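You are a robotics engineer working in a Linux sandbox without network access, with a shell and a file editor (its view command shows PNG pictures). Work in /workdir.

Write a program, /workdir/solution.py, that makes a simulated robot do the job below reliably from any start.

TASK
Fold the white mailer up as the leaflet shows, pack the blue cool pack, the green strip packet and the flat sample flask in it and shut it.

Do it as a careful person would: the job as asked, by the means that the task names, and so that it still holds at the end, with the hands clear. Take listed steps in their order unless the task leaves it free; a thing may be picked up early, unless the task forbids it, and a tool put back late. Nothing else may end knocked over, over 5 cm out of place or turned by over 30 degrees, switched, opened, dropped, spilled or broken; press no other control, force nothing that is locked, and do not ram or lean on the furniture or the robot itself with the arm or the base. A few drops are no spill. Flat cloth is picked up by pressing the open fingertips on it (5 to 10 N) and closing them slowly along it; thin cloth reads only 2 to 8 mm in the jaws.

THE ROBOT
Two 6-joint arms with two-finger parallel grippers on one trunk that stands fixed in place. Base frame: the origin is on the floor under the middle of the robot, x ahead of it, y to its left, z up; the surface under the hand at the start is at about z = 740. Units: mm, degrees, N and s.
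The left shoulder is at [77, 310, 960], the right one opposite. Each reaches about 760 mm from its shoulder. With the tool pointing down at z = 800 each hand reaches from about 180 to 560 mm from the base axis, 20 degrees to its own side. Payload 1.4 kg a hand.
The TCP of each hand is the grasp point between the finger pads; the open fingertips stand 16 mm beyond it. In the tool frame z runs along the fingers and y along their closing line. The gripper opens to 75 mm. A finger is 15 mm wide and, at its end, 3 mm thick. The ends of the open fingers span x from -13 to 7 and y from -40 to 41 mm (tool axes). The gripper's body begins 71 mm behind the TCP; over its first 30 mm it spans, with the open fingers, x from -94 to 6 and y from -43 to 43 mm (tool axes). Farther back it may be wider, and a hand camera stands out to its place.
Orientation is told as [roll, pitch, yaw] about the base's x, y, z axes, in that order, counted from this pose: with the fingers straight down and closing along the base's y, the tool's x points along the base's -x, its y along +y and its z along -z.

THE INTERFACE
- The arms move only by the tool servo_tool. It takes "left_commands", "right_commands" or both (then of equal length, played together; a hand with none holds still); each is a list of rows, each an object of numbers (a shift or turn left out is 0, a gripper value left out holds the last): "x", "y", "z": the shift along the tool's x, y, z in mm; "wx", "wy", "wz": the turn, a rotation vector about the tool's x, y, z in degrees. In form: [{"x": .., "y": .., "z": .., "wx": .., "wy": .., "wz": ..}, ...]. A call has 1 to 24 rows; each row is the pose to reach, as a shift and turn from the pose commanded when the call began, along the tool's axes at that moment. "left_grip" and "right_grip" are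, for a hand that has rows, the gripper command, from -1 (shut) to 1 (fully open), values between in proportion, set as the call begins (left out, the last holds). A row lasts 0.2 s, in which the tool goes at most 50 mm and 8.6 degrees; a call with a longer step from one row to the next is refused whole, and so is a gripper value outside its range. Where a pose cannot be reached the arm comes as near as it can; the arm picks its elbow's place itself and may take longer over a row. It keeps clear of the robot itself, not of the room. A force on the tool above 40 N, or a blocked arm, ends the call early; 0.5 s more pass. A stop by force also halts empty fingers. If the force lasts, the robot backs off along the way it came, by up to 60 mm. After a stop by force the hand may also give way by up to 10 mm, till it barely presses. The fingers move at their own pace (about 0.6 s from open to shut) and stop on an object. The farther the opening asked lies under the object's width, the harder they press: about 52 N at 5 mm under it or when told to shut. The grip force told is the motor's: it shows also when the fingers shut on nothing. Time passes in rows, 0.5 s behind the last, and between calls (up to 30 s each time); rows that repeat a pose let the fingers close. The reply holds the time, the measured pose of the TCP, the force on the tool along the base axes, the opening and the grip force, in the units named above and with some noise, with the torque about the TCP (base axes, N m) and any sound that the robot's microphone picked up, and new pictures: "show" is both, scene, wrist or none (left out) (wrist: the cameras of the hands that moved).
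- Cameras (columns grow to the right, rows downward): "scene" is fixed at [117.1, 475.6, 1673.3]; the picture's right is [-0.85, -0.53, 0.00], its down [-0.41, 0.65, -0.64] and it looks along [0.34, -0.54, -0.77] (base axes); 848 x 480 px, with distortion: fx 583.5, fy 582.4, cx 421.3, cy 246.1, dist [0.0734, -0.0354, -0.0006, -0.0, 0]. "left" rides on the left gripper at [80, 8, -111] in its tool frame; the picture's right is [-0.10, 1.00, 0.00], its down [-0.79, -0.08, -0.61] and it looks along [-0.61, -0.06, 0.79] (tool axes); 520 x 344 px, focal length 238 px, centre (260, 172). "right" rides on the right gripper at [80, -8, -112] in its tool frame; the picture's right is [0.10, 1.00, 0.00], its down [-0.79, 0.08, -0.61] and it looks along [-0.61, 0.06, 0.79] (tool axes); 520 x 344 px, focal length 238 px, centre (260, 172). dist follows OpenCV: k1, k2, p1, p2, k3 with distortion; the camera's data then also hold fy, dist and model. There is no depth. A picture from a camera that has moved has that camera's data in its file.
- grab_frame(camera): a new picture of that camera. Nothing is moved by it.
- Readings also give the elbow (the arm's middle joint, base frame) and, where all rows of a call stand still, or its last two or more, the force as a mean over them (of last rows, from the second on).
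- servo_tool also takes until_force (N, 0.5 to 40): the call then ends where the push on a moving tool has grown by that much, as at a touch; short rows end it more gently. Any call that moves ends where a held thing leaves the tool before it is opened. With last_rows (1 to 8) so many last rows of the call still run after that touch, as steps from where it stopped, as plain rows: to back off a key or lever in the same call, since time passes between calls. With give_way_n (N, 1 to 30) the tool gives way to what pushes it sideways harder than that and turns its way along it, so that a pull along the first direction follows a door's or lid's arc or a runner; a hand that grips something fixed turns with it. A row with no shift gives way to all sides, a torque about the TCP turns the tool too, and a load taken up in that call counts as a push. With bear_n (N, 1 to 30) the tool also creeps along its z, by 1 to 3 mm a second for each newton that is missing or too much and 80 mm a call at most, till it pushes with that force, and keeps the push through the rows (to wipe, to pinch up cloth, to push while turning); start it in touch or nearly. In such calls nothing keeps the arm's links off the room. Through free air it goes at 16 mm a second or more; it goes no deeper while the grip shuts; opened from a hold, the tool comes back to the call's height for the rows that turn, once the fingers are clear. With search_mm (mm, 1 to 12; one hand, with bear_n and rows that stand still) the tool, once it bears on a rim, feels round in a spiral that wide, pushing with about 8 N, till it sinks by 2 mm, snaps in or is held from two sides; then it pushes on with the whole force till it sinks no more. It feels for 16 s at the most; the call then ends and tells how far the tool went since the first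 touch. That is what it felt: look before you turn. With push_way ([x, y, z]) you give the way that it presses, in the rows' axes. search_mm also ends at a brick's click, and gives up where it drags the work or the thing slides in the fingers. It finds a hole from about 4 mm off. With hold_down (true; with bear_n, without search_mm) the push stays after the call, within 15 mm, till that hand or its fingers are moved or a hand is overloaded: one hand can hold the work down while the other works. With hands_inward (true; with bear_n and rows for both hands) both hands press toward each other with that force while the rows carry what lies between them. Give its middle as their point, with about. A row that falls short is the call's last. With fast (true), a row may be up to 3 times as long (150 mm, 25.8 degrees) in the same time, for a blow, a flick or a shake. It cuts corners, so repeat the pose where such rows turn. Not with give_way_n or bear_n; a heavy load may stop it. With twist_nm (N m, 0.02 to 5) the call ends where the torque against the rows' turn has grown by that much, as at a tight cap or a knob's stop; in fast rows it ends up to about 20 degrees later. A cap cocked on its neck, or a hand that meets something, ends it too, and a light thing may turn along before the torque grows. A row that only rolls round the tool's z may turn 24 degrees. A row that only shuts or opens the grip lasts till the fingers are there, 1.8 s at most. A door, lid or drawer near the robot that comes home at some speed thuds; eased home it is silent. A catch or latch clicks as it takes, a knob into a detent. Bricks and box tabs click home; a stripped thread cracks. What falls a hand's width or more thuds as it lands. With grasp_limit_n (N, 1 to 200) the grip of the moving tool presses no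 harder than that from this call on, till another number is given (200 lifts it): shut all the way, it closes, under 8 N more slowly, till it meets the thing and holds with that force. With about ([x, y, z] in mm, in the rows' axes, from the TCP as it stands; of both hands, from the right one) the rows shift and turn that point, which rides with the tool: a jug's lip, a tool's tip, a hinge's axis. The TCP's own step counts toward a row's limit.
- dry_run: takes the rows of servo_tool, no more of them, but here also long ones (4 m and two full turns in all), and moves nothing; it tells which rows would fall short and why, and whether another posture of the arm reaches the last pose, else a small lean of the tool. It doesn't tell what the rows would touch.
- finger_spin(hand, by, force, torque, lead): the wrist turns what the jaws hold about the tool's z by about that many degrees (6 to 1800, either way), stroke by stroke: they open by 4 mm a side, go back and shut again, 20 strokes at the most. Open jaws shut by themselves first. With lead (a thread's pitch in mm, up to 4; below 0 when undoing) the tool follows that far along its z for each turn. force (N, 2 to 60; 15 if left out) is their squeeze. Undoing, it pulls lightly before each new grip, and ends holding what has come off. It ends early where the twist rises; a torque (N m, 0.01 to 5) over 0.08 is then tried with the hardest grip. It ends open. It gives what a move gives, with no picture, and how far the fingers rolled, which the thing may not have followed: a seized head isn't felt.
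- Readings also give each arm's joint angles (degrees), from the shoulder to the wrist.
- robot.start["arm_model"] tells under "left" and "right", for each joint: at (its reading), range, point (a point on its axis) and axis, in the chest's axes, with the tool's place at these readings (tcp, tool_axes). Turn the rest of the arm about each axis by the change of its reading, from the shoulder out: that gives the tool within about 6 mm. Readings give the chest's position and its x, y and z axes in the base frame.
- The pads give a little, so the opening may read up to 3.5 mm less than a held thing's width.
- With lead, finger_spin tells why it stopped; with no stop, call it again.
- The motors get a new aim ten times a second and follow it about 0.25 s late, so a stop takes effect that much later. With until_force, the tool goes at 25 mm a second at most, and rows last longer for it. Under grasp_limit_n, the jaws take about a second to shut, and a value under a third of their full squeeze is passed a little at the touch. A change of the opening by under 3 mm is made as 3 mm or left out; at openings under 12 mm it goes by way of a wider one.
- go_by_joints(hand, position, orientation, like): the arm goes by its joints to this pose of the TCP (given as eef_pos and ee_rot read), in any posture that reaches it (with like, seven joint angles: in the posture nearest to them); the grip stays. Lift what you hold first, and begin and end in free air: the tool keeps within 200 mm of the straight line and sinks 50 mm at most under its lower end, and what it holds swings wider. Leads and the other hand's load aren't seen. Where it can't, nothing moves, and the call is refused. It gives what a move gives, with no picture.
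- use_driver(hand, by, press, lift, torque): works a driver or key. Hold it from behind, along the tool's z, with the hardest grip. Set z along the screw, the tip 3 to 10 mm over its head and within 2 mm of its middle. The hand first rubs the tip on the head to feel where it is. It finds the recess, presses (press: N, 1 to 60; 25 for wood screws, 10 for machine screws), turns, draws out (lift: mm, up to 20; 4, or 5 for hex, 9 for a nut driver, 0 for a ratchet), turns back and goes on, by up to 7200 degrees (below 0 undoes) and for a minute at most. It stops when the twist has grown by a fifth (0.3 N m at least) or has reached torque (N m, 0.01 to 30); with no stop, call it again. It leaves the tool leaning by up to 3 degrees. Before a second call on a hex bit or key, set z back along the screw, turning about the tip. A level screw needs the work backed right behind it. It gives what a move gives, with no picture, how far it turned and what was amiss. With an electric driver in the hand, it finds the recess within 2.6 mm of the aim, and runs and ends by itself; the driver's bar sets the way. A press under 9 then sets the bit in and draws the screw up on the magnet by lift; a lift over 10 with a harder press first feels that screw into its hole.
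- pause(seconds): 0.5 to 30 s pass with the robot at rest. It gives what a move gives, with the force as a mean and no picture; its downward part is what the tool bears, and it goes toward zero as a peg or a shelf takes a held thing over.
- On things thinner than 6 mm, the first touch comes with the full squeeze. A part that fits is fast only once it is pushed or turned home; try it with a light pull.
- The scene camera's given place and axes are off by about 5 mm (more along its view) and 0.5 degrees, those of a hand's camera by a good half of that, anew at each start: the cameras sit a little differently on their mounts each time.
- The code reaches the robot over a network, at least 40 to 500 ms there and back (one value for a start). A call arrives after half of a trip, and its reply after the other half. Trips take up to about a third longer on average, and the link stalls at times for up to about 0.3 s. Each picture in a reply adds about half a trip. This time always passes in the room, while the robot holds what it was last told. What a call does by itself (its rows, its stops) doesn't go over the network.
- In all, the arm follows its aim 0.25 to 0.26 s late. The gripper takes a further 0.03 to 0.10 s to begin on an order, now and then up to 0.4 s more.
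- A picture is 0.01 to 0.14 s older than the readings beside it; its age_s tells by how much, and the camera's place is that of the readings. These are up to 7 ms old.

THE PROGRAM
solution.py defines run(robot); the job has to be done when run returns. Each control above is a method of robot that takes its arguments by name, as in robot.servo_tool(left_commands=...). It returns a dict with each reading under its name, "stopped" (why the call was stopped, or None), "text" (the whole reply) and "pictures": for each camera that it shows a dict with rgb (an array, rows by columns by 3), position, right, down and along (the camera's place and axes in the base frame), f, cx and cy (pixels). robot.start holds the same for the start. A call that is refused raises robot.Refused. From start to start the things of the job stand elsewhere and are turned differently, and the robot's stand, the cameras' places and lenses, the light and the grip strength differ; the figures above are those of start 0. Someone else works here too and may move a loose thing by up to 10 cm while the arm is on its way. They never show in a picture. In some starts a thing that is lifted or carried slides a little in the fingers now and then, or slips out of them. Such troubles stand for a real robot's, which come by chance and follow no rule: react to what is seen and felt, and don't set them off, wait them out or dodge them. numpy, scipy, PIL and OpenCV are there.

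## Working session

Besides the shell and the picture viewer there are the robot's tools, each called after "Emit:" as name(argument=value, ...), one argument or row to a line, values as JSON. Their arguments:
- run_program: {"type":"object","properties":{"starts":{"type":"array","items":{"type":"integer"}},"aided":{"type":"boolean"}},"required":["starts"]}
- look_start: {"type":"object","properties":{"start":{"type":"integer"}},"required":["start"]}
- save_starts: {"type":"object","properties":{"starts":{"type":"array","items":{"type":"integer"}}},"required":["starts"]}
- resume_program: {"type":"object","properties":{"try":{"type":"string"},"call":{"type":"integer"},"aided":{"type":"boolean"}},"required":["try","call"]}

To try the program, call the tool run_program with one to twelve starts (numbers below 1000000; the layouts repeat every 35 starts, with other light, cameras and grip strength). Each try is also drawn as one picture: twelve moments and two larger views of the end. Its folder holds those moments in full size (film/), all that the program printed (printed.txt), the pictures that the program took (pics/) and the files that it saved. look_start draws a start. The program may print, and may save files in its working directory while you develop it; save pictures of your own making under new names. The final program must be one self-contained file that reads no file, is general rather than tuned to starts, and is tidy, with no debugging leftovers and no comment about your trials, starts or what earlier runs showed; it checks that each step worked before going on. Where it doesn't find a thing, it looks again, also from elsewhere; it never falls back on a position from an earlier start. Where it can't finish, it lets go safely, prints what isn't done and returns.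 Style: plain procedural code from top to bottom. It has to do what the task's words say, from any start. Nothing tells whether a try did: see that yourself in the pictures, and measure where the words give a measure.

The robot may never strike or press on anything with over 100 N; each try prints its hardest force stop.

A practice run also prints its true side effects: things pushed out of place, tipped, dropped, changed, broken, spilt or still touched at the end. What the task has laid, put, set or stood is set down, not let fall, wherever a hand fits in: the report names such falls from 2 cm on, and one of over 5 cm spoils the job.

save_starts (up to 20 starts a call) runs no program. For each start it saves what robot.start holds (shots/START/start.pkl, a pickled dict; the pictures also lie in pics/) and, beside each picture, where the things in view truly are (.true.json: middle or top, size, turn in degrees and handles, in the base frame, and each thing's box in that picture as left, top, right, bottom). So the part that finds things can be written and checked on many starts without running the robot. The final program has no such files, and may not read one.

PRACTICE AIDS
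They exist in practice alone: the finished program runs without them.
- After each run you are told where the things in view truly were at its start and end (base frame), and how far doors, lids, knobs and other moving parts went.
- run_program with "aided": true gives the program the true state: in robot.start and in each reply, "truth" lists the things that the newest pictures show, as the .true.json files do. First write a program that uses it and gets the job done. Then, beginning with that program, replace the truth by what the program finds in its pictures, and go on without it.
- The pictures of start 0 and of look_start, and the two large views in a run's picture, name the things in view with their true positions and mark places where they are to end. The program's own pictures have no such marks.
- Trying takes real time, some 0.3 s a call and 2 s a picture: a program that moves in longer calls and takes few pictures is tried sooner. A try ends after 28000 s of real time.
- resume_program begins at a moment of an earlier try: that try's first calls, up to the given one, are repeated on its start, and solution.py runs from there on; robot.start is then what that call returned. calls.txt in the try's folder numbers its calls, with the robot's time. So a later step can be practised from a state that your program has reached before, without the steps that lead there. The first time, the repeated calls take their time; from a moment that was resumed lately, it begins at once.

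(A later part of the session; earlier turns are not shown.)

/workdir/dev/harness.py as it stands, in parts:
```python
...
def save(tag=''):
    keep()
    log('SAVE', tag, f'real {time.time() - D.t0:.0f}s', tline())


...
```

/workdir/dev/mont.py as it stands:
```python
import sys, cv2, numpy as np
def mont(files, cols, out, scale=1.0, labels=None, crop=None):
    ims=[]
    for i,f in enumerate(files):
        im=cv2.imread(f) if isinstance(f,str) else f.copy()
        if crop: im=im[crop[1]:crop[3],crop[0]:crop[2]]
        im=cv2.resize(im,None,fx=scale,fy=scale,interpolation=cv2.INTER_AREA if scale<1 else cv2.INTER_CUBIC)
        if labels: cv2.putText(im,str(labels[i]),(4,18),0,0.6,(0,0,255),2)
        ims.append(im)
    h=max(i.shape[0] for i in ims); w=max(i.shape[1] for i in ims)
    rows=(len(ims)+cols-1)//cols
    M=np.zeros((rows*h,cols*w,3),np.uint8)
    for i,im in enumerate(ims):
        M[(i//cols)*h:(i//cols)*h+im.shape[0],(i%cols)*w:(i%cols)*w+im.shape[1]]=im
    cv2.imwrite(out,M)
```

```bash
cd /workdir/dev && for f in x15.py x16.py x17.py x18.py; do echo "#### $f"; cat $f; done; cat lg.py mo.py
```

```text
#### x15.py
def sync():
    if not DRY:
        S.box = tbox(); S.folds.update(tfolds())


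def pinch_way(hand, x, force=0):
    return box_way((hand * x, -58, 35), rx(4) @ leaning(90 + 90 * hand, 35, 0), (0, 0, -force))


def pinch_front(hand, x):
    w = pinch_way(hand, x)
    move({hand: [raised(w, 80, 70), raised(w, 40), w._replace(step=25)]}, {hand: 50})
    move({}, {hand: 0})


def let_go(hand):
    move({hand: [raised(S.aim[hand], 0)]}, {hand: 50}, dwell=1)
    move({hand: [raised(S.aim[hand], 70)]})


def lid_way(hand, t, press=0):
    return box_way(on_panel('back', hand * 50, 200, {'back': t}), rx(t - 90) @ leaning(90 + 90 * hand, 45, 0), (0, 0, -press), step=35)


def backed(w, by, step=45):
    return w._replace(at=w.at - w.R[:, 2] * by, force=np.zeros(3), step=step)


def back_ear(side, e):
    at = on_panel(('back ear', side), side * 128, 70, {**S.folds, ('back ear', side): e}, -5)
    return box_way((at[0], at[1], 16), leaning(90 + side * np.interp(e, (0, 60), (75, 60)), 60, -side * 90), step=25)


def front_ear(side, e, opening=60):
    R = leaning(90 + 90 * side, 35, 0)
    at = on_panel(('front ear', side), side * np.interp(e, (30, 90), (138, 127)), -80, {**S.folds, ('front ear', side): e}, -5)
    return box_way(at, R, point=pad_of(R, -90, opening), step=25)


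def fold_back_ear(side):
    w = back_ear(side, -50)
    move({side: [raised(backed(w, 80), 60, 70), backed(w, 60), w]}, {side: 0})
    sweep(side, ('back ear', side), lambda e: back_ear(side, e), (-50, -10, 25, 60, 95, 125, 150, 170, 180, 180), 6)
    scene()
    S.robot.pause(seconds=2)
    w = back_ear(side, 70)
    move({side: [raised(back_ear(side, 130), 0), raised(back_ear(side, 95), 0), w, raised(backed(w, 70), 20)]})
    if not DRY: S.folds.update(tfolds())


def fold_front_ear(side):
    w = front_ear(side, -45)
    move({side: [raised(w, 80, 70), w]}, {side: 60})
    sweep(side, ('front ear', side), lambda e: front_ear(side, e), (-45, -10, 25, 60, 95, 125), 5)
    move({side: [pinch_way(side, 66)]}, {side: 0}, dwell=2)
    move({side: [pinch_way(side, 70)]}, {side: 40})
    move({side: [raised(S.aim[side], 70)]})
    if not DRY: S.folds.update(tfolds())


def leave_lid(hand):
    move({hand: [raised(S.aim[hand], 0)]}, {hand: 60})
    move({hand: [backed(S.aim[hand], 105)]})


def side_way(side, u, z, lean, cone, opening=0, force=(0, 0), y=0, step=25):
    R = ry(side * lean) @ leaning(90, cone, 0)
    return box_way((side * u, y, z), R, (side * force[0], 0, force[1]), pad_of(R, 90 + 90 * side, -opening), step)


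def roll_side(side):
    held = S.aim[-side]
    lifted = raised(held, 36, 15)
    lifted = lifted._replace(R=turn(rz(S.box[2]) @ vec(0, -side * 6, 0)) @ held.R)
    move({-side: [raised(held, 0), lifted], side: [side_way(side, 255, 60, 55, 5, y=15, step=70), side_way(side, 250, 6, 55, 5, y=15)]}, {side: 0})
    scene()
    move({side: [side_way(side, 203, 6, 55, 5, y=15, step=15)]})
    move({-side: [raised(held, 0, 15), held]})
    sweep(side, ('outer', side), lambda o: side_way(side, 98 + 100 * cos(o) + 4 * sin(o), 100 * sin(o), 55 - o / 12, 5 + o / 5, y=15 - o / 5), (3, 20, 45, 70, 93), 6)
    scene()
    save('up')
    move({side: [side_way(side, 95, 103, 45, 25, 66, y=-4)._replace(force=felt_force(side))]}, {side: 66}, dwell=1)
    sweep(side, ('outer', side), lambda a: side_way(side, 93 - 42 * sin(a), 66 + 42 * cos(a), np.interp(a, (45, 115), (45, 22)), np.interp(a, (5, 90), (25, 33)), 66, y=-4), (5, 25, 45, 65, 90, 112), 7)
    scene()
    save('over')
    roll_in(side)


def roll_in(side):
    for a in ((62, 38, 10, 35, 45), (74, 26, 0, 35, 32)):
        move({side: [side_way(side, *a, (1, -3))]}, {side: a[4]})
    move({side: [side_way(side, 80, 16, -7, 35, 28)]}, {side: 26})
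    move({side: [side_way(side, 89, 16, -7, 35, 15)]}, {side: 13}, dwell=3)
    move({side: [side_way(side, 89, 16, -7, 35, 15, (0, -5))]}, {side: 0}, grasp_limit_n=7, dwell=1)
    move({side: [side_way(side, 90, 6, -7, 35, 17, (0, -12), step=10)]}, dwell=1)
    save('squeezed')
    move({side: [side_way(side, 82, 16, 0, 35, 28)]}, {side: 30}, grasp_limit_n=200)
    R = rx(8) @ leaning(90 + 90 * side, 5, 0)
    w = box_way((side * 96, -8, 66), R)
    move({side: [side_way(side, 82, 95, 0, 35, 28, step=45), side_way(side, 82, 105, 0, 35, 28, y=-65, step=45), box_way((side * 96, -65, 105), R), *landing(w, 30)[:3]]})
    move({side: [pushing(w, 0, 0, -12)]}, dwell=2)
    move({side: [raised(w, 0), raised(w, 30), box_way((side * 150, -50, 130), leaning(90 + 90 * side, 30, 0))]})
    scene()
    save('rolled')


def carry(hand, goal, way_of):
    ways = []
    for S.box in poses_between(S.box, goal, 1 + int(abs(wrap(goal[2] - S.box[2])) / 10)):
        ways.append(way_of(0))
    move({hand: ways[1:] + [way_of(1)]})
    sync()


def run(robot):
    setup(robot, ('044_start27', 223))
    side = RIGHT
    roll_in(side)
    return
    w = S.aim[LEFT]
    move({LEFT: [raised(w, 0), raised(w, 30), box_way((-150, -50, 130), leaning(0, 30, 0))]})
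    sync()
    carry(RIGHT, vec(400, 0, -88), lambda k: lid_way(RIGHT, 90))
    w = lid_way(LEFT, 90)
    move({LEFT: [backed(w, 105)._replace(at=from_box((-170, 0, 215))), backed(w, 105), w]}, {LEFT: 60})
    move({}, {LEFT: 0})
    leave_lid(RIGHT)
    carry(LEFT, vec(400, 0, -88), lambda k: lid_way(LEFT, 90, 10 * k))
    move({RIGHT: [box_way((240, 0, 190), leaning(180, 45, 0)), view_way(RIGHT, from_box((110, -10, 20)), rz(S.box[2]) @ leaning(150, 40, 0), 270)]}, {RIGHT: 0}, dwell=1)
    doubt_mailer(10, 3)
    look(RIGHT)
    move({LEFT: [lid_way(LEFT, 90, 10)]})
    move({RIGHT: [side_way(RIGHT, 270, 120, 55, 5, y=0, step=70)]})
    roll_side(RIGHT)
#### x16.py
GAUGE = vec(-2, 9, 0)


def sync():
    if not DRY:
        S.box = tbox() + GAUGE; S.folds.update(tfolds())


def lid_way(hand, t, press=0):
    return box_way(on_panel('back', hand * 50, 200, {'back': t}), rx(t - 90) @ leaning(90 + 90 * hand, 45, 0), (0, 0, -press), step=35)


def backed(w, by, step=45):
    return w._replace(at=w.at - w.R[:, 2] * by, force=np.zeros(3), step=step)


def leave_lid(hand):
    move({hand: [raised(S.aim[hand], 0)]}, {hand: 60})
    move({hand: [backed(S.aim[hand], 105)]})


def carry(hand, goal, way_of):
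    ways = []
    for S.box in poses_between(S.box, goal, 1 + int(abs(wrap(goal[2] - S.box[2])) / 10)):
        ways.append(way_of(0))
    move({hand: ways[1:] + [way_of(1)]})
    sync()


def pack(hand, name, size, floor, tilt):
    t = D.T[name]
    at = vec(*t['centre'][:2], TABLE + 6) + GAUGE
    axis = t['yaw'] + (90 if t['size'][1] > t['size'][0] else 0)
    options = [(lean, way(at, leaning(axis + flip, lean, 0), step=25)) for lean in range(0, 50, 5) for flip in (0, 180)]
    lean, w = next((lean, w) for lean, w in options if reachable(hand, [w, raised(w, 50)]))
    log(name, t['size'], t['yaw'], lean)
    move({hand: [raised(w, 90, 70)._replace(at=w.at + (0, 0, 70)), w]}, {hand: 75})
    move({}, {hand: 0}, grasp_limit_n=12)
    put = box_way((0, tilt * .4, floor + 6 + 3 + size[1] / 2 * sin(tilt)), rx(tilt) @ leaning(90 + 90 * hand, lean, 0), step=20)
    high = backed(put, 75)
    move({hand: [raised(w, 50), box_way((hand * 170, -60, 130), rx(tilt) @ leaning(90 + 90 * hand, 30, 0)), high, put]}, loaded=True)
    scene()
    move({}, {hand: width(hand) + 8}, grasp_limit_n=200)
    move({hand: [high, box_way((hand * 170, -60, 130), rx(tilt) @ leaning(90 + 90 * hand, 30, 0))]})
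    scene()
    log(name, D.T[name]['centre'], D.T[name]['yaw'], D.T[name].get('tilt'))
    sync()


UP = {'back': 90}


def flap_way(hand, f, press=0, lid=0):
    return box_way(on_panel('flap', hand * 45, 250, {**UP, 'lid': lid, 'flap': f}), rx(lid + f) @ leaning(90 + 90 * hand, 30, 0), (0, 0, -press), step=35)


def wing_way(side, e, opening=60):
    R = leaning(90 + 90 * side, 42, 0)
    at = on_panel(('wing', side), side * np.interp(e, (30, 90), (131, 122)), 178, {**UP, ('wing', side): e}, -5)
    return box_way(at, R, point=pad_of(R, 90, opening), step=25)


def fold_wing(side):
    w = wing_way(side, -30)
    move({side: [w._replace(at=w.at + rz(S.box[2]) @ vec(side * 50, 0, 10), step=60), w]}, {side: 60})
    sweep(side, ('wing', side), lambda e: wing_way(side, e), (-30, -5, 25, 60, 95, 125), 5)
    squeeze = box_way((side * 56, 54, 128), leaning(90 + 90 * side, 42, 0), step=25)
    move({side: [squeeze]}, {side: 0}, dwell=8)
    move({side: [squeeze]}, {side: 60})
    move({side: [backed(squeeze, 95)]})
    scene()
    if not DRY: S.folds.update(tfolds())


def tuck_way(hand, lid, f, opening=46, s=42):
    R = rx(np.interp(lid, (0, 60), (5, 24))) @ leaning(90 + 90 * hand, 32, 0)
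    return box_way(on_panel('flap', hand * 10, 221.5 + s, {**UP, 'lid': lid, 'flap': f}, -2), R, point=pad_of(R, 90, opening), step=25)


def backstop(hand, gap=0, force=0):
    return box_way((hand * 55, 62.5 + gap, 30), leaning(90 + 90 * hand, 55, -90 * hand), (0, -force, 0), step=25)


def run(robot):
    setup(robot, ('045_start27', 236))
    sync()
    R = rx(8) @ leaning(180, 5, 0)
    w = box_way((89, -8, 66), R)
    move({LEFT: [lid_way(LEFT, 90)], RIGHT: [box_way((96, -50, 100), R), *landing(w, 30)[:3]]})
    move({RIGHT: [pushing(w, 0, 0, -12)]}, dwell=2)
    move({RIGHT: [raised(w, 0), raised(w, 30), box_way((150, -50, 130), leaning(180, 30, 0)), home(RIGHT)]})
    carry(LEFT, vec(380, 0, -70), lambda k: lid_way(LEFT, 90))
    leave_lid(LEFT)
    sync()
    save('free')
    pack(LEFT, 'blue cool pack', (95, 52, 17), 2.6, 6)
    pack(LEFT, 'green strip packet', (80, 40, 17), 19.6, 10)
    move({LEFT: [home(LEFT)]})
    pack(RIGHT, 'flat sample flask', (90, 42, 20), 36.6, 18)
    save('packed')
    w = lid_way(RIGHT, 90)
    move({RIGHT: [backed(w, 105)._replace(at=from_box((160, -20, 190))), backed(w, 105), w]}, {RIGHT: 60})
    move({}, {RIGHT: 0})
    carry(RIGHT, vec(380, 0, -85), lambda k: lid_way(RIGHT, 90, 10 * k))
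    move({LEFT: [box_way((-230, 60, 190), leaning(0, 42, 0))]})
    fold_wing(LEFT)
    w = flap_way(LEFT, 0)
    move({LEFT: [backed(w, 50), w]})
    move({}, {LEFT: 0})
    leave_lid(RIGHT)
    move({RIGHT: [box_way((195, 54, 170), leaning(180, 42, 0))]})
    carry(LEFT, vec(380, 0, -90), lambda k: flap_way(LEFT, 0, 10 * k))
    fold_wing(RIGHT)
    move({RIGHT: [box_way((200, -40, 170), leaning(180, 42, 0)), home(RIGHT)]})
    save('wings')
    carry(LEFT, vec(420, 0, -60), lambda k: flap_way(LEFT, 0, 6 * k))
    for fs in ((15, 30, 45), (60, 75), (88, 98)):
        move({LEFT: [flap_way(LEFT, f, 6, -f / 8) for f in fs]})
    scene()
    S.robot.pause(seconds=4)
    move({LEFT: [flap_way(LEFT, f, 2) for f in (80, 65, 50)]})
    carry(LEFT, vec(410, 0, -85), lambda k: flap_way(LEFT, 48))
    move({}, {LEFT: 30})
    move({LEFT: [backed(S.aim[LEFT], 60), box_way((-200, 30, 190), leaning(0, 45, 30))]})
    scene()
    save('flap')
#### x17.py
GAUGE = vec(-2, 9, 0)


def sync():
    if not DRY:
        S.box = tbox() + GAUGE; S.folds.update(tfolds())


def lid_way(hand, t, press=0):
    return box_way(on_panel('back', hand * 50, 200, {'back': t}), rx(t - 90) @ leaning(90 + 90 * hand, 45, 0), (0, 0, -press), step=35)


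def backed(w, by, step=45):
    return w._replace(at=w.at - w.R[:, 2] * by, force=np.zeros(3), step=step)


def leave_lid(hand):
    move({hand: [raised(S.aim[hand], 0)]}, {hand: 60})
    move({hand: [backed(S.aim[hand], 105)]})


def carry(hand, goal, way_of):
    ways = []
    for S.box in poses_between(S.box, goal, 1 + int(abs(wrap(goal[2] - S.box[2])) / 10)):
        ways.append(way_of(0))
    move({hand: ways[1:] + [way_of(1)]})
    sync()


def pack(hand, name, size, floor, tilt):
    t = D.T[name]
    at = vec(*t['centre'][:2], TABLE + 6) + GAUGE
    axis = t['yaw'] + (90 if t['size'][1] > t['size'][0] else 0)
    options = [(lean, way(at, leaning(axis + flip, lean, 0), step=25)) for lean in range(0, 50, 5) for flip in (0, 180)]
    lean, w = next((lean, w) for lean, w in options if reachable(hand, [w, raised(w, 50)]))
    log(name, t['size'], t['yaw'], lean)
    move({hand: [raised(w, 90, 70)._replace(at=w.at + (0, 0, 70)), w]}, {hand: 75})
    move({}, {hand: 0}, grasp_limit_n=12)
    put = box_way((0, tilt * .4, floor + 6 + 3 + size[1] / 2 * sin(tilt)), rx(tilt) @ leaning(90 + 90 * hand, lean, 0), step=20)
    high = backed(put, 75)
    move({hand: [raised(w, 50), box_way((hand * 170, -60, 130), rx(tilt) @ leaning(90 + 90 * hand, 30, 0)), high, put]}, loaded=True)
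    scene()
    move({}, {hand: width(hand) + 8}, grasp_limit_n=200)
    move({hand: [high, box_way((hand * 170, -60, 130), rx(tilt) @ leaning(90 + 90 * hand, 30, 0))]})
    scene()
    log(name, D.T[name]['centre'], D.T[name]['yaw'], D.T[name].get('tilt'))
    sync()


UP = {'back': 90}


def flap_way(hand, f, press=0, lid=0):
    return box_way(on_panel('flap', hand * 45, 250, {**UP, 'lid': lid, 'flap': f}), rx(lid + f) @ leaning(90 + 90 * hand, 30, 0), (0, 0, -press), step=35)


def wing_way(side, e, opening=60):
    R = leaning(90 + 90 * side, 42, 0)
    at = on_panel(('wing', side), side * np.interp(e, (30, 90), (131, 122)), 178, {**UP, ('wing', side): e}, -5)
    return box_way(at, R, point=pad_of(R, 90, opening), step=25)


def fold_wing(side):
    w = wing_way(side, -30)
    move({side: [w._replace(at=w.at + rz(S.box[2]) @ vec(side * 50, 0, 10), step=60), w]}, {side: 60})
    sweep(side, ('wing', side), lambda e: wing_way(side, e), (-30, -5, 25, 60, 95, 125), 5)
    squeeze = box_way((side * 56, 54, 128), leaning(90 + 90 * side, 42, 0), step=25)
    move({side: [squeeze]}, {side: 0}, dwell=8)
    move({side: [squeeze]}, {side: 60})
    move({side: [backed(squeeze, 95)]})
    scene()
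    if not DRY: S.folds.update(tfolds())


def tuck_way(hand, lid, f, opening=46, s=42):
    R = rx(np.interp(lid, (0, 60), (5, 24))) @ leaning(90 + 90 * hand, 32, 0)
    return box_way(on_panel('flap', hand * 10, 221.5 + s, {**UP, 'lid': lid, 'flap': f}, -2), R, point=pad_of(R, 90, opening), step=25)


def backstop(hand, gap=0, force=0):
    return box_way((hand * 55, 62.5 + gap, 30), leaning(90 + 90 * hand, 55, -90 * hand), (0, -force, 0), step=25)


def steer(hand, way_at, steps, most):
    for a, b in zip(steps, steps[1:]):
        force = turn(hinge_of('back', S.folds) * (sum(b) - sum(a))) @ felt_force(hand)
        move({hand: [way_at(*b)._replace(force=force * min(1, most / np.linalg.norm(force)))]})


def run(robot):
    setup(robot, ('046_start27', 306))
    sync()
    stop = backstop(LEFT, 3)
    start = tuck_way(RIGHT, 0, 30)
    move({LEFT: [backstop(LEFT, 25)._replace(at=from_box((-150, 85, 110)), step=60), backstop(LEFT, 20), stop],
          RIGHT: [box_way((150, 25, 240), leaning(180, 40, 0), step=70), backed(start, 25), start]}, {LEFT: 0, RIGHT: 46})
    scene()
    steer(RIGHT, lambda lid, f: tuck_way(RIGHT, lid, f), ((0, 30), (0, 55), (3, 78), (6, 98), (10, 115)), 8)
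    scene()
    move({LEFT: [backstop(LEFT, 0, 2)]})
    steer(RIGHT, lambda lid, f: tuck_way(RIGHT, lid, f), ((10, 115), (24, 118), (38, 118), (50, 118)), 8)
    scene()
    save('before entry')
    steer(RIGHT, lambda lid, f: tuck_way(RIGHT, lid, f), ((50, 118), (60, 118), (68, 115)), 8)
    scene()
    save('entered')
    R = rz(-S.box[2]) @ S.aim[RIGHT].R
    upper = pad_of(R, -90, 75)
    at = to_box(point_now(RIGHT, pad_of(R, -90, 46)))
    log('upper', at)
    move({RIGHT: [box_way(at, R, (0, 0, -4), upper)]}, {RIGHT: 75}, dwell=1)
    for lid in (78, 86, 90):
        move({RIGHT: [box_way(on_panel('lid', 10, 195, {**UP, 'lid': lid}, -1.3), rx(-lid / 3 + 15) @ leaning(180, 25, 0), (0, 0, -7), upper, 15)]})
    move({RIGHT: [pushing(S.aim[RIGHT], 0, 0, -11)]}, dwell=3)
    scene()
    move({RIGHT: [raised(S.aim[RIGHT], 0), raised(S.aim[RIGHT], 80)], LEFT: [backstop(LEFT, 25), backstop(LEFT, 25)._replace(at=from_box((-150, 85, 110)))]})
    scene()
    S.robot.pause(seconds=5)
    scene()
    save('shut')
#### x18.py
GAUGE = vec(-2, 9, 0)


def sync():
    if not DRY:
        S.box = tbox() + GAUGE; S.folds.update(tfolds())


def lid_way(hand, t, press=0):
    return box_way(on_panel('back', hand * 50, 200, {'back': t}), rx(t - 90) @ leaning(90 + 90 * hand, 45, 0), (0, 0, -press), step=35)


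def backed(w, by, step=45):
    return w._replace(at=w.at - w.R[:, 2] * by, force=np.zeros(3), step=step)


def leave_lid(hand):
    move({hand: [raised(S.aim[hand], 0)]}, {hand: 60})
    move({hand: [backed(S.aim[hand], 105)]})


def carry(hand, goal, way_of):
    ways = []
    for S.box in poses_between(S.box, goal, 1 + int(abs(wrap(goal[2] - S.box[2])) / 10)):
        ways.append(way_of(0))
    move({hand: ways[1:] + [way_of(1)]})
    sync()


def pack(hand, name, size, floor, tilt):
    t = D.T[name]
    at = vec(*t['centre'][:2], TABLE + 6) + GAUGE
    axis = t['yaw'] + (90 if t['size'][1] > t['size'][0] else 0)
    options = [(lean, way(at, leaning(axis + flip, lean, 0), step=25)) for lean in range(0, 50, 5) for flip in (0, 180)]
    lean, w = next((lean, w) for lean, w in options if reachable(hand, [w, raised(w, 50)]))
    log(name, t['size'], t['yaw'], lean)
    move({hand: [raised(w, 90, 70)._replace(at=w.at + (0, 0, 70)), w]}, {hand: 75})
    move({}, {hand: 0}, grasp_limit_n=12)
    put = box_way((0, tilt * .4, floor + 6 + 3 + size[1] / 2 * sin(tilt)), rx(tilt) @ leaning(90 + 90 * hand, lean, 0), step=20)
    high = backed(put, 75)
    move({hand: [raised(w, 50), box_way((hand * 170, -60, 130), rx(tilt) @ leaning(90 + 90 * hand, 30, 0)), high, put]}, loaded=True)
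    scene()
    move({}, {hand: width(hand) + 8}, grasp_limit_n=200)
    move({hand: [high, box_way((hand * 170, -60, 130), rx(tilt) @ leaning(90 + 90 * hand, 30, 0))]})
    scene()
    log(name, D.T[name]['centre'], D.T[name]['yaw'], D.T[name].get('tilt'))
    sync()


UP = {'back': 90}


def flap_way(hand, f, press=0, lid=0):
    return box_way(on_panel('flap', hand * 45, 250, {**UP, 'lid': lid, 'flap': f}), rx(lid + f) @ leaning(90 + 90 * hand, 30, 0), (0, 0, -press), step=35)


def wing_way(side, e, opening=60):
    R = leaning(90 + 90 * side, 42, 0)
    at = on_panel(('wing', side), side * np.interp(e, (30, 90), (131, 122)), 178, {**UP, ('wing', side): e}, -5)
    return box_way(at, R, point=pad_of(R, 90, opening), step=25)


def fold_wing(side):
    w = wing_way(side, -30)
    move({side: [w._replace(at=w.at + rz(S.box[2]) @ vec(side * 50, 0, 10), step=60), w]}, {side: 60})
    sweep(side, ('wing', side), lambda e: wing_way(side, e), (-30, -5, 25, 60, 95, 125), 5)
    squeeze = box_way((side * 56, 54, 128), leaning(90 + 90 * side, 42, 0), step=25)
    move({side: [squeeze]}, {side: 0}, dwell=8)
    move({side: [squeeze]}, {side: 60})
    move({side: [backed(squeeze, 95)]})
    scene()
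    if not DRY: S.folds.update(tfolds())


def tuck_way(hand, lid, f, opening=46, s=42):
    R = rx(np.interp(lid, (0, 60), (5, 24))) @ leaning(90 + 90 * hand, 32, 0)
    return box_way(on_panel('flap', hand * 10, 221.5 + s, {**UP, 'lid': lid, 'flap': f}, -2), R, point=pad_of(R, 90, opening), step=25)


def backstop(hand, gap=0, force=0):
    return box_way((hand * 55, 62.5 + gap, 30), leaning(90 + 90 * hand, 55, -90 * hand), (0, -force, 0), step=25)


def steer(hand, way_at, steps, most):
    for a, b in zip(steps, steps[1:]):
        force = turn(hinge_of('back', S.folds) * (sum(b) - sum(a))) @ felt_force(hand)
        move({hand: [way_at(*b)._replace(force=force * min(1, most / np.linalg.norm(force)))]})


def corner_way(hand, lid, opening, force=0):
    lean = max(3, lid - 25)
    R = rx(lean) @ leaning(90 + 90 * hand, 32, 0)
    at = on_panel('lid', hand * 42, 221.5 - 47 / cos(lid - lean), {**UP, 'lid': lid}, -1.3)
    return box_way(at, R, rx(lid + 20) @ vec(0, -force, 0), pad_of(R, -90, opening), 20)


def lid_angle(hand):
    at = to_box(point_now(hand, S.aim[hand].point))
    return atan(54 - at[1], at[2] - 64.3) + 1.5


def top_way(hand, lid, press=0):
    return box_way(on_panel('lid', hand * 58, 195, {**UP, 'lid': lid}, -1.3), rx((lid - 90) / 3) @ leaning(90 + 90 * hand, 48, 0), rx((lid - 90) / 2) @ vec(0, 0, -press), step=20)


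def run(robot):
    setup(robot, ('046_start27', 306))
    sync()
    tw = lambda lid, f: tuck_way(RIGHT, lid, f, 56, 44)._replace(at=tuck_way(RIGHT, lid, f, 56, 44).at + rz(S.box[2]) @ vec(32, 0, 0))
    start = tw(0, 35)
    move({RIGHT: [box_way((150, 25, 240), leaning(180, 40, 0), step=70), backed(start, 25), start]}, {LEFT: 0, RIGHT: 56})
    steer(RIGHT, tw, ((0, 35), (3, 62), (7, 84), (10, 104)), 6)
    move({RIGHT: [pushing(corner_way(RIGHT, 14, 56), 0, 0, -5)]}, dwell=1)
    scene()
    save('caught')
    force = 4
    for _ in range(9):
        lid = lid_angle(RIGHT)
        log('lid', lid, force)
        if lid > 63:
            break
        opening = 56 if lid < 18 else 60
        move({RIGHT: [corner_way(RIGHT, min(lid + 14, 69), opening, force)]}, {RIGHT: opening})
        force = np.clip(felt_force(RIGHT) @ rz(S.box[2]) @ rx(lid_angle(RIGHT) + 20) @ (0, -1, 0), 2, 9)
    scene()
    save('entered')
    w = top_way(LEFT, 62)
    move({LEFT: [box_way((-130, 0, 150), leaning(0, 48, 0), step=70), raised(w, 25), w, top_way(LEFT, 70, 6)]})
    move({LEFT: [top_way(LEFT, 80, 10)], RIGHT: [raised(S.aim[RIGHT], 0)]})
    scene()
    move({RIGHT: [backed(S.aim[RIGHT], 70)]})
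    move({LEFT: [top_way(LEFT, 90, 12)], RIGHT: [home(RIGHT)]}, dwell=3)
    scene()
    save('pressed')
    S.robot.pause(seconds=20)
    log(tline())
    move({LEFT: [raised(S.aim[LEFT], 0), raised(S.aim[LEFT], 80), home(LEFT)]})
    scene()
    S.robot.pause(seconds=5)
    scene()
    save('shut')
# prints a run's log, showing only the folds that changed
import sys,re,glob
f=glob.glob(f'/workdir/runs/{sys.argv[1]}*/log.txt')[0]; lo=int(sys.argv[2]) if len(sys.argv)>2 else 0; hi=int(sys.argv[3]) if len(sys.argv)>3 else 1e9
last={}
for l in open(f):
    l=re.sub(r'\[ +','[',re.sub(r' +',' ',l.rstrip())); m=re.match(r'\[(\d+) ',l)
    if '| box' in l:
        a,b=l.split('| box'); now=dict(re.findall(r'(\w+)=(-?\d+)',b)); rest=re.sub(r' \w+=-?\d+','',b)
        ch=[f'{k}={now.get(k,0)}' for k in {**now,**last} if abs(int(now.get(k,0))-int(last.get(k,0)))>1]
        for c in ch: last[c.split('=')[0]]=c.split('=')[1]
        l=a+'|'+rest+' '+' '.join(ch)
    if not m or lo<=int(m.group(1))<=hi: print(l[:260])
import sys,glob; sys.path.insert(0,'/workdir/dev')
from mont import mont
d=glob.glob(f'/workdir/runs/{sys.argv[1]}*')[0]; cam=sys.argv[2] if len(sys.argv)>2 else 'scene'
fs=sorted(glob.glob(d+f'/pics/*_{cam}.png'))
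if len(sys.argv)>3: fs=eval('fs['+sys.argv[3]+']')
print(len(fs))
mont(fs,4 if cam=='scene' else 3,'/workdir/dev/z.png',1.1 if cam=='scene' else .9,[f.split('/')[-1][:3] for f in fs],crop=(300,130,620,420) if cam=='scene' else None)
```

```bash
cd /workdir/dev && python lg.py 047 | cut -c1-200; echo; python lg.py 048 | cut -c1-200; cat geo.py; nproc
```

```text
[307 417s] L aim[-55 65 30] tip[-58 61 17] f[0 0 2] w0 R aim[10 58 208] tip[6 57 212] f[0 0 -1] w46 | 418 -21 -88 F=90 B=91 Tk=45 lfe=90 lbe=90 lO=90 lT=89 lI=90 lW=94 rfe=90 rbe=90 rO=90 rT=82 rI=97 
[309 418s] R aim[10 44 197] tip[9 47 193] f[1 0 1] w46 | 418 -21 -88 Lid=4 Tk=47
[310 419s] R aim[10 30 180] tip[8 36 185] f[1 -1 0] w46 | 418 -21 -88 Lid=11 Tk=50
[311 420s] R aim[10 25 163] tip[10 24 172] f[0 0 -3] w46 | 418 -21 -88 Lid=16 Tk=71
[312 421s] R aim[10 23 148] tip[9 22 155] f[0 2 -5] w46 | 418 -21 -88 Lid=18 Tk=108
[314 422s] L aim[-55 62 30] tip[-57 56 21] f[0 -1 1] w0 | 418 -21 -87 
[315 423s] R aim[10 7 133] tip[10 16 129] f[1 1 -2] w46 | 418 -21 -87 Lid=12 Tk=130
[316 424s] R aim[10 -7 116] tip[9 8 125] f[1 -1 -2] w46 | 418 -21 -87 Lid=18
[317 425s] R aim[10 -15 99] tip[8 2 112] f[0 -2 -3] w46 | 417 -21 -87 Lid=26
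[318 425s] SAVE before entry real 349s box 417 -21 -87 F=90 B=91 Lid=26 Tk=130 lfe=90 lbe=90 lO=90 lT=89 lI=90 lW=94 rfe=90 rbe=90 rO=90 rT=82 rI=97 rW=95
[319 426s] R aim[10 -19 84] tip[8 -2 99] f[0 -3 -5] w46 | 416 -20 -88 Lid=33
[320 426s] R aim[10 -22 71] tip[7 -3 86] f[0 -4 -6] w47 | 415 -20 -88 Lid=42 Tk=135
[321 426s] SAVE entered real 356s box 415 -20 -88 F=90 B=91 Lid=42 Tk=135 lfe=90 lbe=90 lO=90 lT=89 lI=90 lW=94 rfe=90 rbe=90 rO=90 rT=82 rI=97 rW=95
[321 426s] upper [6.8 16.8 96.8]
[322 427s] R aim[7 -18 82] tip[9 -11 82] f[0 -2 -3] w75 | 409 -21 -88 Lid=30 Tk=84
[323 429s] R aim[10 -59 89] tip[6 -22 96] f[0 -4 -8] w75 | 394 -19 -89 Lid=13 Tk=78
[324 430s] R aim[10 -60 80] tip[6 -21 97] f[-1 -3 -12] w75 | 393 -19 -89 Lid=11
[325 430s] R aim[10 -60 75] tip[6 -20 98] f[-2 -3 -13] w75 | 393 -19 -89 
[326 432s] R aim[10 -60 75] tip[7 -21 97] f[-2 -3 -17] w75 | 393 -19 -89 
[328 434s] L aim[-150 85 110] tip[-151 81 103] f[0 1 1] w0 R aim[10 -60 155] tip[15 -58 150] f[-1 -1 1] w75 | 347 -31 -91 tilt2 Tk=69
[331 440s] SAVE shut real 402s box 347 -31 -91 tilt2 F=90 B=90 Lid=10 Tk=69 lfe=90 lbe=90 lO=90 lT=89 lI=90 lW=94 rfe=90 rbe=90 rO=90 rT=82 rI=97 rW=95

[307 417s] L aim[-200 30 190] tip[-201 29 187] f[0 0 1] w0 R aim[42 58 208] tip[40 57 211] f[0 0 0] w56 | 418 -21 -88 F=90 B=91 Tk=45 lfe=90 lbe=90 lO=90 lT=89 lI=90 lW=94 rfe=90 rbe=90 rO=90 rT=82 rI
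[308 418s] R aim[42 37 192] tip[40 44 195] f[1 -1 0] w56 | 418 -21 -88 Lid=5 Tk=49
[309 419s] R aim[42 25 173] tip[41 32 181] f[0 -1 -2] w56 | 418 -21 -88 Lid=14 Tk=58
[310 420s] R aim[42 23 155] tip[42 20 163] f[-1 1 -5] w57 | 418 -21 -88 Lid=20 Tk=81
[311 421s] R aim[42 14 118] tip[47 -9 101] f[0 2 -3] w57 | 437 -21 -85 Lid=62 Tk=61
[312 421s] SAVE caught real 15s box 437 -21 -85 F=90 B=91 Lid=62 Tk=61 lfe=90 lbe=90 lO=90 lT=89 lI=90 lW=94 rfe=90 rbe=90 rO=90 rT=82 rI=97 rW=95
[312 421s] lid 46.26852252976764 4
[313 423s] R aim[42 -16 74] tip[50 -29 57] f[0 0 -2] w60 | 438 -22 -85 Lid=85 Tk=57
[313 423s] lid 83.51619216381881 2.2562388418910566
[314 423s] SAVE entered real 20s box 438 -22 -85 F=91 B=91 Lid=85 Tk=57 lfe=90 lbe=90 lO=90 lT=89 lI=90 lW=94 rfe=90 rbe=90 rO=90 rT=82 rI=97 rW=95
[315 425s] L aim[-58 -19 92] tip[-71 -35 74] f[1 0 -4] w0 | 438 -22 -84 Tk=54
[316 426s] L aim[-58 -23 79] tip[-61 -28 71] f[0 -1 -8] w0 R aim[42 -16 74] tip[49 -30 57] f[0 1 2] w60 | 438 -22 -84 
[318 427s] R aim[79 -50 123] tip[79 -49 121] f[0 -1 1] w60 | 439 -22 -84 Lid=87 Tk=38
[319 430s] L aim[-58 -24 66] tip[-54 -20 68] f[-1 -1 -12] w0 R aim[273 -136 190] tip[275 -136 190] f[0 0 0] w60 | 439 -22 -84 Tk=34
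[320 430s] SAVE pressed real 44s box 439 -22 -84 F=91 B=91 Lid=87 Tk=34 lfe=90 lbe=90 lO=90 lT=89 lI=90 lW=94 rfe=90 rbe=90 rO=90 rT=82 rI=97 rW=95
[321 451s] box 439 -22 -84 F=91 B=91 Lid=87 Tk=33 lfe=90 lbe=90 lO=90 lT=89 lI=90 lW=94 rfe=90 rbe=90 rO=90 rT=82 rI=97 rW=95
[322 453s] L aim[-306 -115 190] tip[-306 -118 187] f[0 0 1] w0 | 439 -22 -84 Tk=36
[325 459s] SAVE shut real 103s box 439 -22 -84 F=91 B=91 Lid=87 Tk=36 lfe=90 lbe=90 lO=90 lT=89 lI=90 lW=94 rfe=90 rbe=90 rO=90 rT=82 rI=97 rW=95
from main import *
from scipy.spatial import cKDTree
np.set_printoptions(precision=1,suppress=True,linewidth=170)
def boxpts(lo,hi,d=7):
    g=[np.linspace(a,b,max(2,int((b-a)/d)+1)) for a,b in zip(lo,hi)]
    P=np.stack(np.meshgrid(*g,indexing='ij'),-1).reshape(-1,3)
    return P[(np.isclose(P,lo)|np.isclose(P,hi)).any(1)]
def cyl(a,b,r,d=9):
    a,b=vec(*a),vec(*b); z=unit(b-a); x=unit(np.cross(z,(.3,.5,.8))); y=np.cross(z,x)
    return np.array([a+(b-a)*t+r*(x*cos(k)+y*sin(k)) for t in np.linspace(0,1,int(np.linalg.norm(b-a)/d)+2) for k in np.arange(0,360,20)])
def finger(s,w):
    P=[]
    for z in np.r_[np.arange(16,-50,-3),-51,-56,-60]:
        xf=np.interp(-z,[-16,-8,28,42,50,60],[-8,-14,-45,-70,-94,-94]); t=np.interp(-z,[-16,12,52],[2,5.6,23])
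        for x in np.linspace(7,xf,int((7-xf)/4)+2):
            for y in ((0,t) if xf<x<7 and z>-59 else np.linspace(0,t,int(t/4)+2)): P.append((x,s*(w/2+y),z))
    return np.array(P)
_H={}
def toolpts(w):
    w=round(w)
    if w not in _H: _H[w]={'f+':finger(1,w),'f-':finger(-1,w),'body':np.r_[boxpts((-88,-43,-101),(8,43,-68)),cyl((-44,0,-100),(-44,0,-195),31),boxpts((-95,-22,-125),(-75,22,-95))],
      'cam':np.r_[boxpts((-14,-6,-128),(78,6,-116)),boxpts((70,-22,-138),(104,22,-104))]}
    return _H[w]
def handpts(hand,w,opening):
    p=w.at-w.R@w.point; q,m=joints(hand,p,w.R); _,_,pts,ax=chain(hand,q)
    D={k:v@w.R.T+p for k,v in toolpts(opening).items()}
    up=-hand*ax[4]
    D['wrist']=np.r_[cyl(pts[4]+up*30,pts[4]+up*85,32),cyl(pts[3]-ax[3]*35,pts[3]+ax[3]*35,35)]
    D['arm']=np.r_[cyl(pts[2],pts[3],36,15),cyl(pts[1],pts[2],36,20)]
    return D,q,m
def polydist(P,poly):
    a=poly; e=np.roll(poly,-1,0)-a; d=P[:,None,:2]-a
    t=np.clip((d*e).sum(-1)/(e*e).sum(-1),0,1); dd=np.linalg.norm(d-t[...,None]*e,axis=-1).min(1)
    c=((a[:,1]>P[:,None,1])!=(a[:,1]+e[:,1]>P[:,None,1]))&(d[...,0]<e[:,0]*d[...,1]/(e[:,1]+1e-12))
    return np.where(c.sum(1)%2==1,0,dd)
def nm(k): return k if isinstance(k,str) else 'LR'[k[1]>0]+k[0].replace(' ','')
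def check(hands,folds,tag='',near=12,quiet=False):
    """hands: {hand:(way,opening)}"""
    F=panel_frames(folds); out=tag; clouds={}; worst=99
    for h,(w,o) in hands.items():
        D,q,m=handpts(h,w,o); clouds[h]=np.concatenate(list(D.values())); worst=min(worst,m)
        out+=f' | {"LR"[h>0]} m={m:.0f}'+(f' q={np.round(q).astype(int)}' if m<6 else '')
        for part,P in D.items():
            if P[:,2].min()-TABLE<near and part[0]!='f': out+=f' {part}/table={P[:,2].min()-TABLE:.0f}'
            if part!='arm':
                d=np.linalg.norm(np.maximum(0,np.c_[P[:,0]-160,np.abs(P[:,2]-821)-41]),axis=1).min()
                if d<25: out+=f' {part}/plank={d:.0f}'
            B=(P-vec(S.box[0],S.box[1],TABLE))@rz(S.box[2])
            for k,(R,p) in F.items():
                L=(B-p)@R; L=L[np.abs(L[:,2]-1.3)<near+2]
                if not len(L) or (part[0]=='f' and abs(R[2,2]-1)<1e-3 and abs(p[2])<.1): continue
                d=np.hypot(polydist(L,PANELS[k].outline),np.maximum(0,np.abs(L[:,2]-1.3)-1.3)).min()
                if d<near: out+=f' {part}/{nm(k)}={d:.0f}'
    if len(clouds)==2:
        d=cKDTree(clouds[1]).query(clouds[-1])[0].min(); out+=f' | hands={d:.0f}'
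    if not quiet: print(out)
    return worst
def draw(hands,folds,views=((0,90),(0,15)),size=330,scale=.62,centre=(0,20,60)):
    ims=[]; F=panel_frames(folds)
    for az,el in views:
        V=np.array([[cos(az),sin(az),0],[-sin(az)*sin(el),cos(az)*sin(el),cos(el)],[sin(az)*cos(el),-cos(az)*cos(el),sin(el)]])
        im=np.full((size,size,3),255,np.uint8); pr=lambda P:(((P-vec(*centre))@V.T)[:,:2]*(scale,-scale)+size/2).astype(np.int32)
        for h,(w,o) in hands.items():
            for part,P in handpts(h,w,o)[0].items():
                col={'f':(0,0,200) if h<0 else (200,0,0),'c':(0,160,0)}.get(part[0],(170,170,170))
                for u,v in pr((P-vec(S.box[0],S.box[1],TABLE))@rz(S.box[2])):
                    if 0<=u<size and 0<=v<size: im[v,u]=col
        for k,(R,p) in F.items():
            o=PANELS[k].outline; cv2.polylines(im,[pr(np.c_[o,np.full(len(o),1.3)]@R.T+p)],True,(0,0,0),1)
        ims.append(im)
    return np.concatenate(ims,0)
def clear(h,w,o,foldlist,other=None):
    """(joint margin, clearance to folded panels/table/plank, distance to other cloud)"""
    D,q,m=handpts(h,w,o); c=99
    if m<-5: return m,0,0
    P=np.concatenate([v for k,v in D.items()]); B=(P-vec(S.box[0],S.box[1],TABLE))@rz(S.box[2])
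    c=min(c,min(v[:,2].min() for k,v in D.items() if k[0]!='f')-TABLE)
    N=np.concatenate([v for k,v in D.items() if k!='arm']); c=min(c,np.linalg.norm(np.maximum(0,np.c_[N[:,0]-160,np.abs(N[:,2]-821)-41]),axis=1).min())
    for folds in foldlist:
        for k,(R,p) in panel_frames(folds).items():
            if k in folds.get('skip',()) or (abs(R[2,2]-1)<1e-3 and abs(p[2])<.1): continue
            L=(B-p)@R; o_=PANELS[k].outline; L=L[(np.abs(L[:,2]-1.3)<min(c,40)+2)&(L[:,:2]>o_.min(0)-c).all(1)&(L[:,:2]<o_.max(0)+c).all(1)]
            if len(L): c=min(c,np.hypot(polydist(L,o_),np.maximum(0,np.abs(L[:,2]-1.3)-1.3)).min())
    return m,c,(cKDTree(other).query(P[::3])[0].min() if other is not None else 99)
def cloud(h,w,o): return np.concatenate(list(handpts(h,w,o)[0].values()))
def tilt(ax,ay,roll):
    """fingers down, tip leading by ax toward +X and ay toward +Y; camera toward the heading `roll`"""
    return attitude((np.tan(np.radians(ax)),np.tan(np.radians(ay)),-1),(cos(roll),sin(roll),0))
def commanded(h,w):
    q=way_joints(h,w)[0]; points,axes=chain(h,q)[2:]
    q=q+np.degrees(np.cross(axes,(w.at-points)/1000)@w.force/STIFFNESS)
    p,R=chain(h,q)[:2]
    return way(p,R,point=(0,0,0))
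2
```

```bash
cd /workdir/dev && python mo.py 047
```

```text
8
```

View /workdir/dev/z.png

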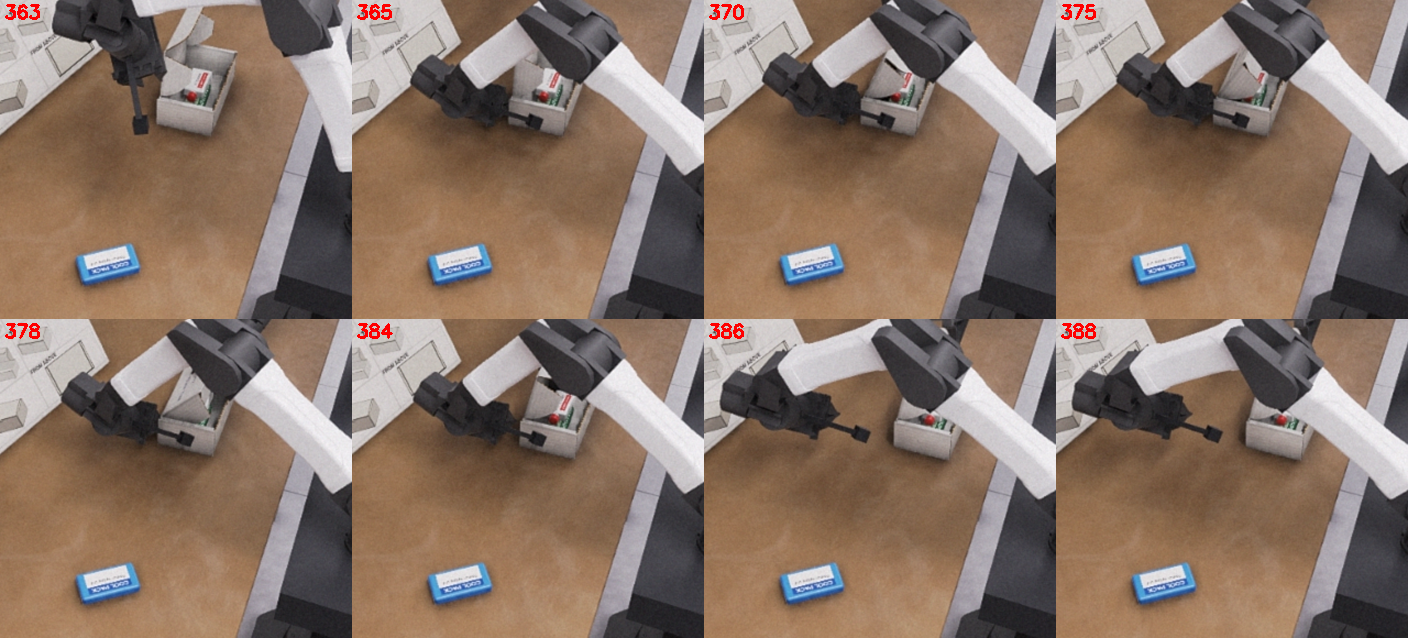

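```bash
cd /workdir/runs/048* && ls . film pics | head -60; cat printed.txt | tail -5; python -c "
from PIL import Image
import glob
fs=sorted(glob.glob('pics/*_scene.png'))[-3:]+sorted(glob.glob('film/*'))[-1:]
print(fs)
ims=[Image.open(f).convert('RGB') for f in fs]
print([i.size for i in ims])
o=Image.new('RGB',(1500,500))
for k,i in enumerate(ims[:3]): o.paste(i.crop((400,130,580,310)).resize((500,500),Image.LANCZOS),(500*k,0))
o.save('/workdir/dev/z.png')
"
```

```text
.:
calls.txt
film
film.png
log.txt
pics
printed.txt
solution.py
st

film:
00_414s.png
01_414s.png
02_421s.png
03_421s.png
04_423s.png
05_426s.png
06_430s.png
07_453s.png
08_453s.png
09_453s.png
10_459s.png
11_459s.png

pics:
364_scene.json
364_scene.png
370_scene.json
370_scene.png
372_scene.json
372_scene.png
375_scene.json
375_scene.png
378_scene.json
378_scene.png
382_scene.json
382_scene.png
384_scene.json
384_scene.png
['pics/378_scene.png', 'pics/382_scene.png', 'pics/384_scene.png', 'film/11_459s.png']
[(848, 480), (848, 480), (848, 480), (640, 400)]
```

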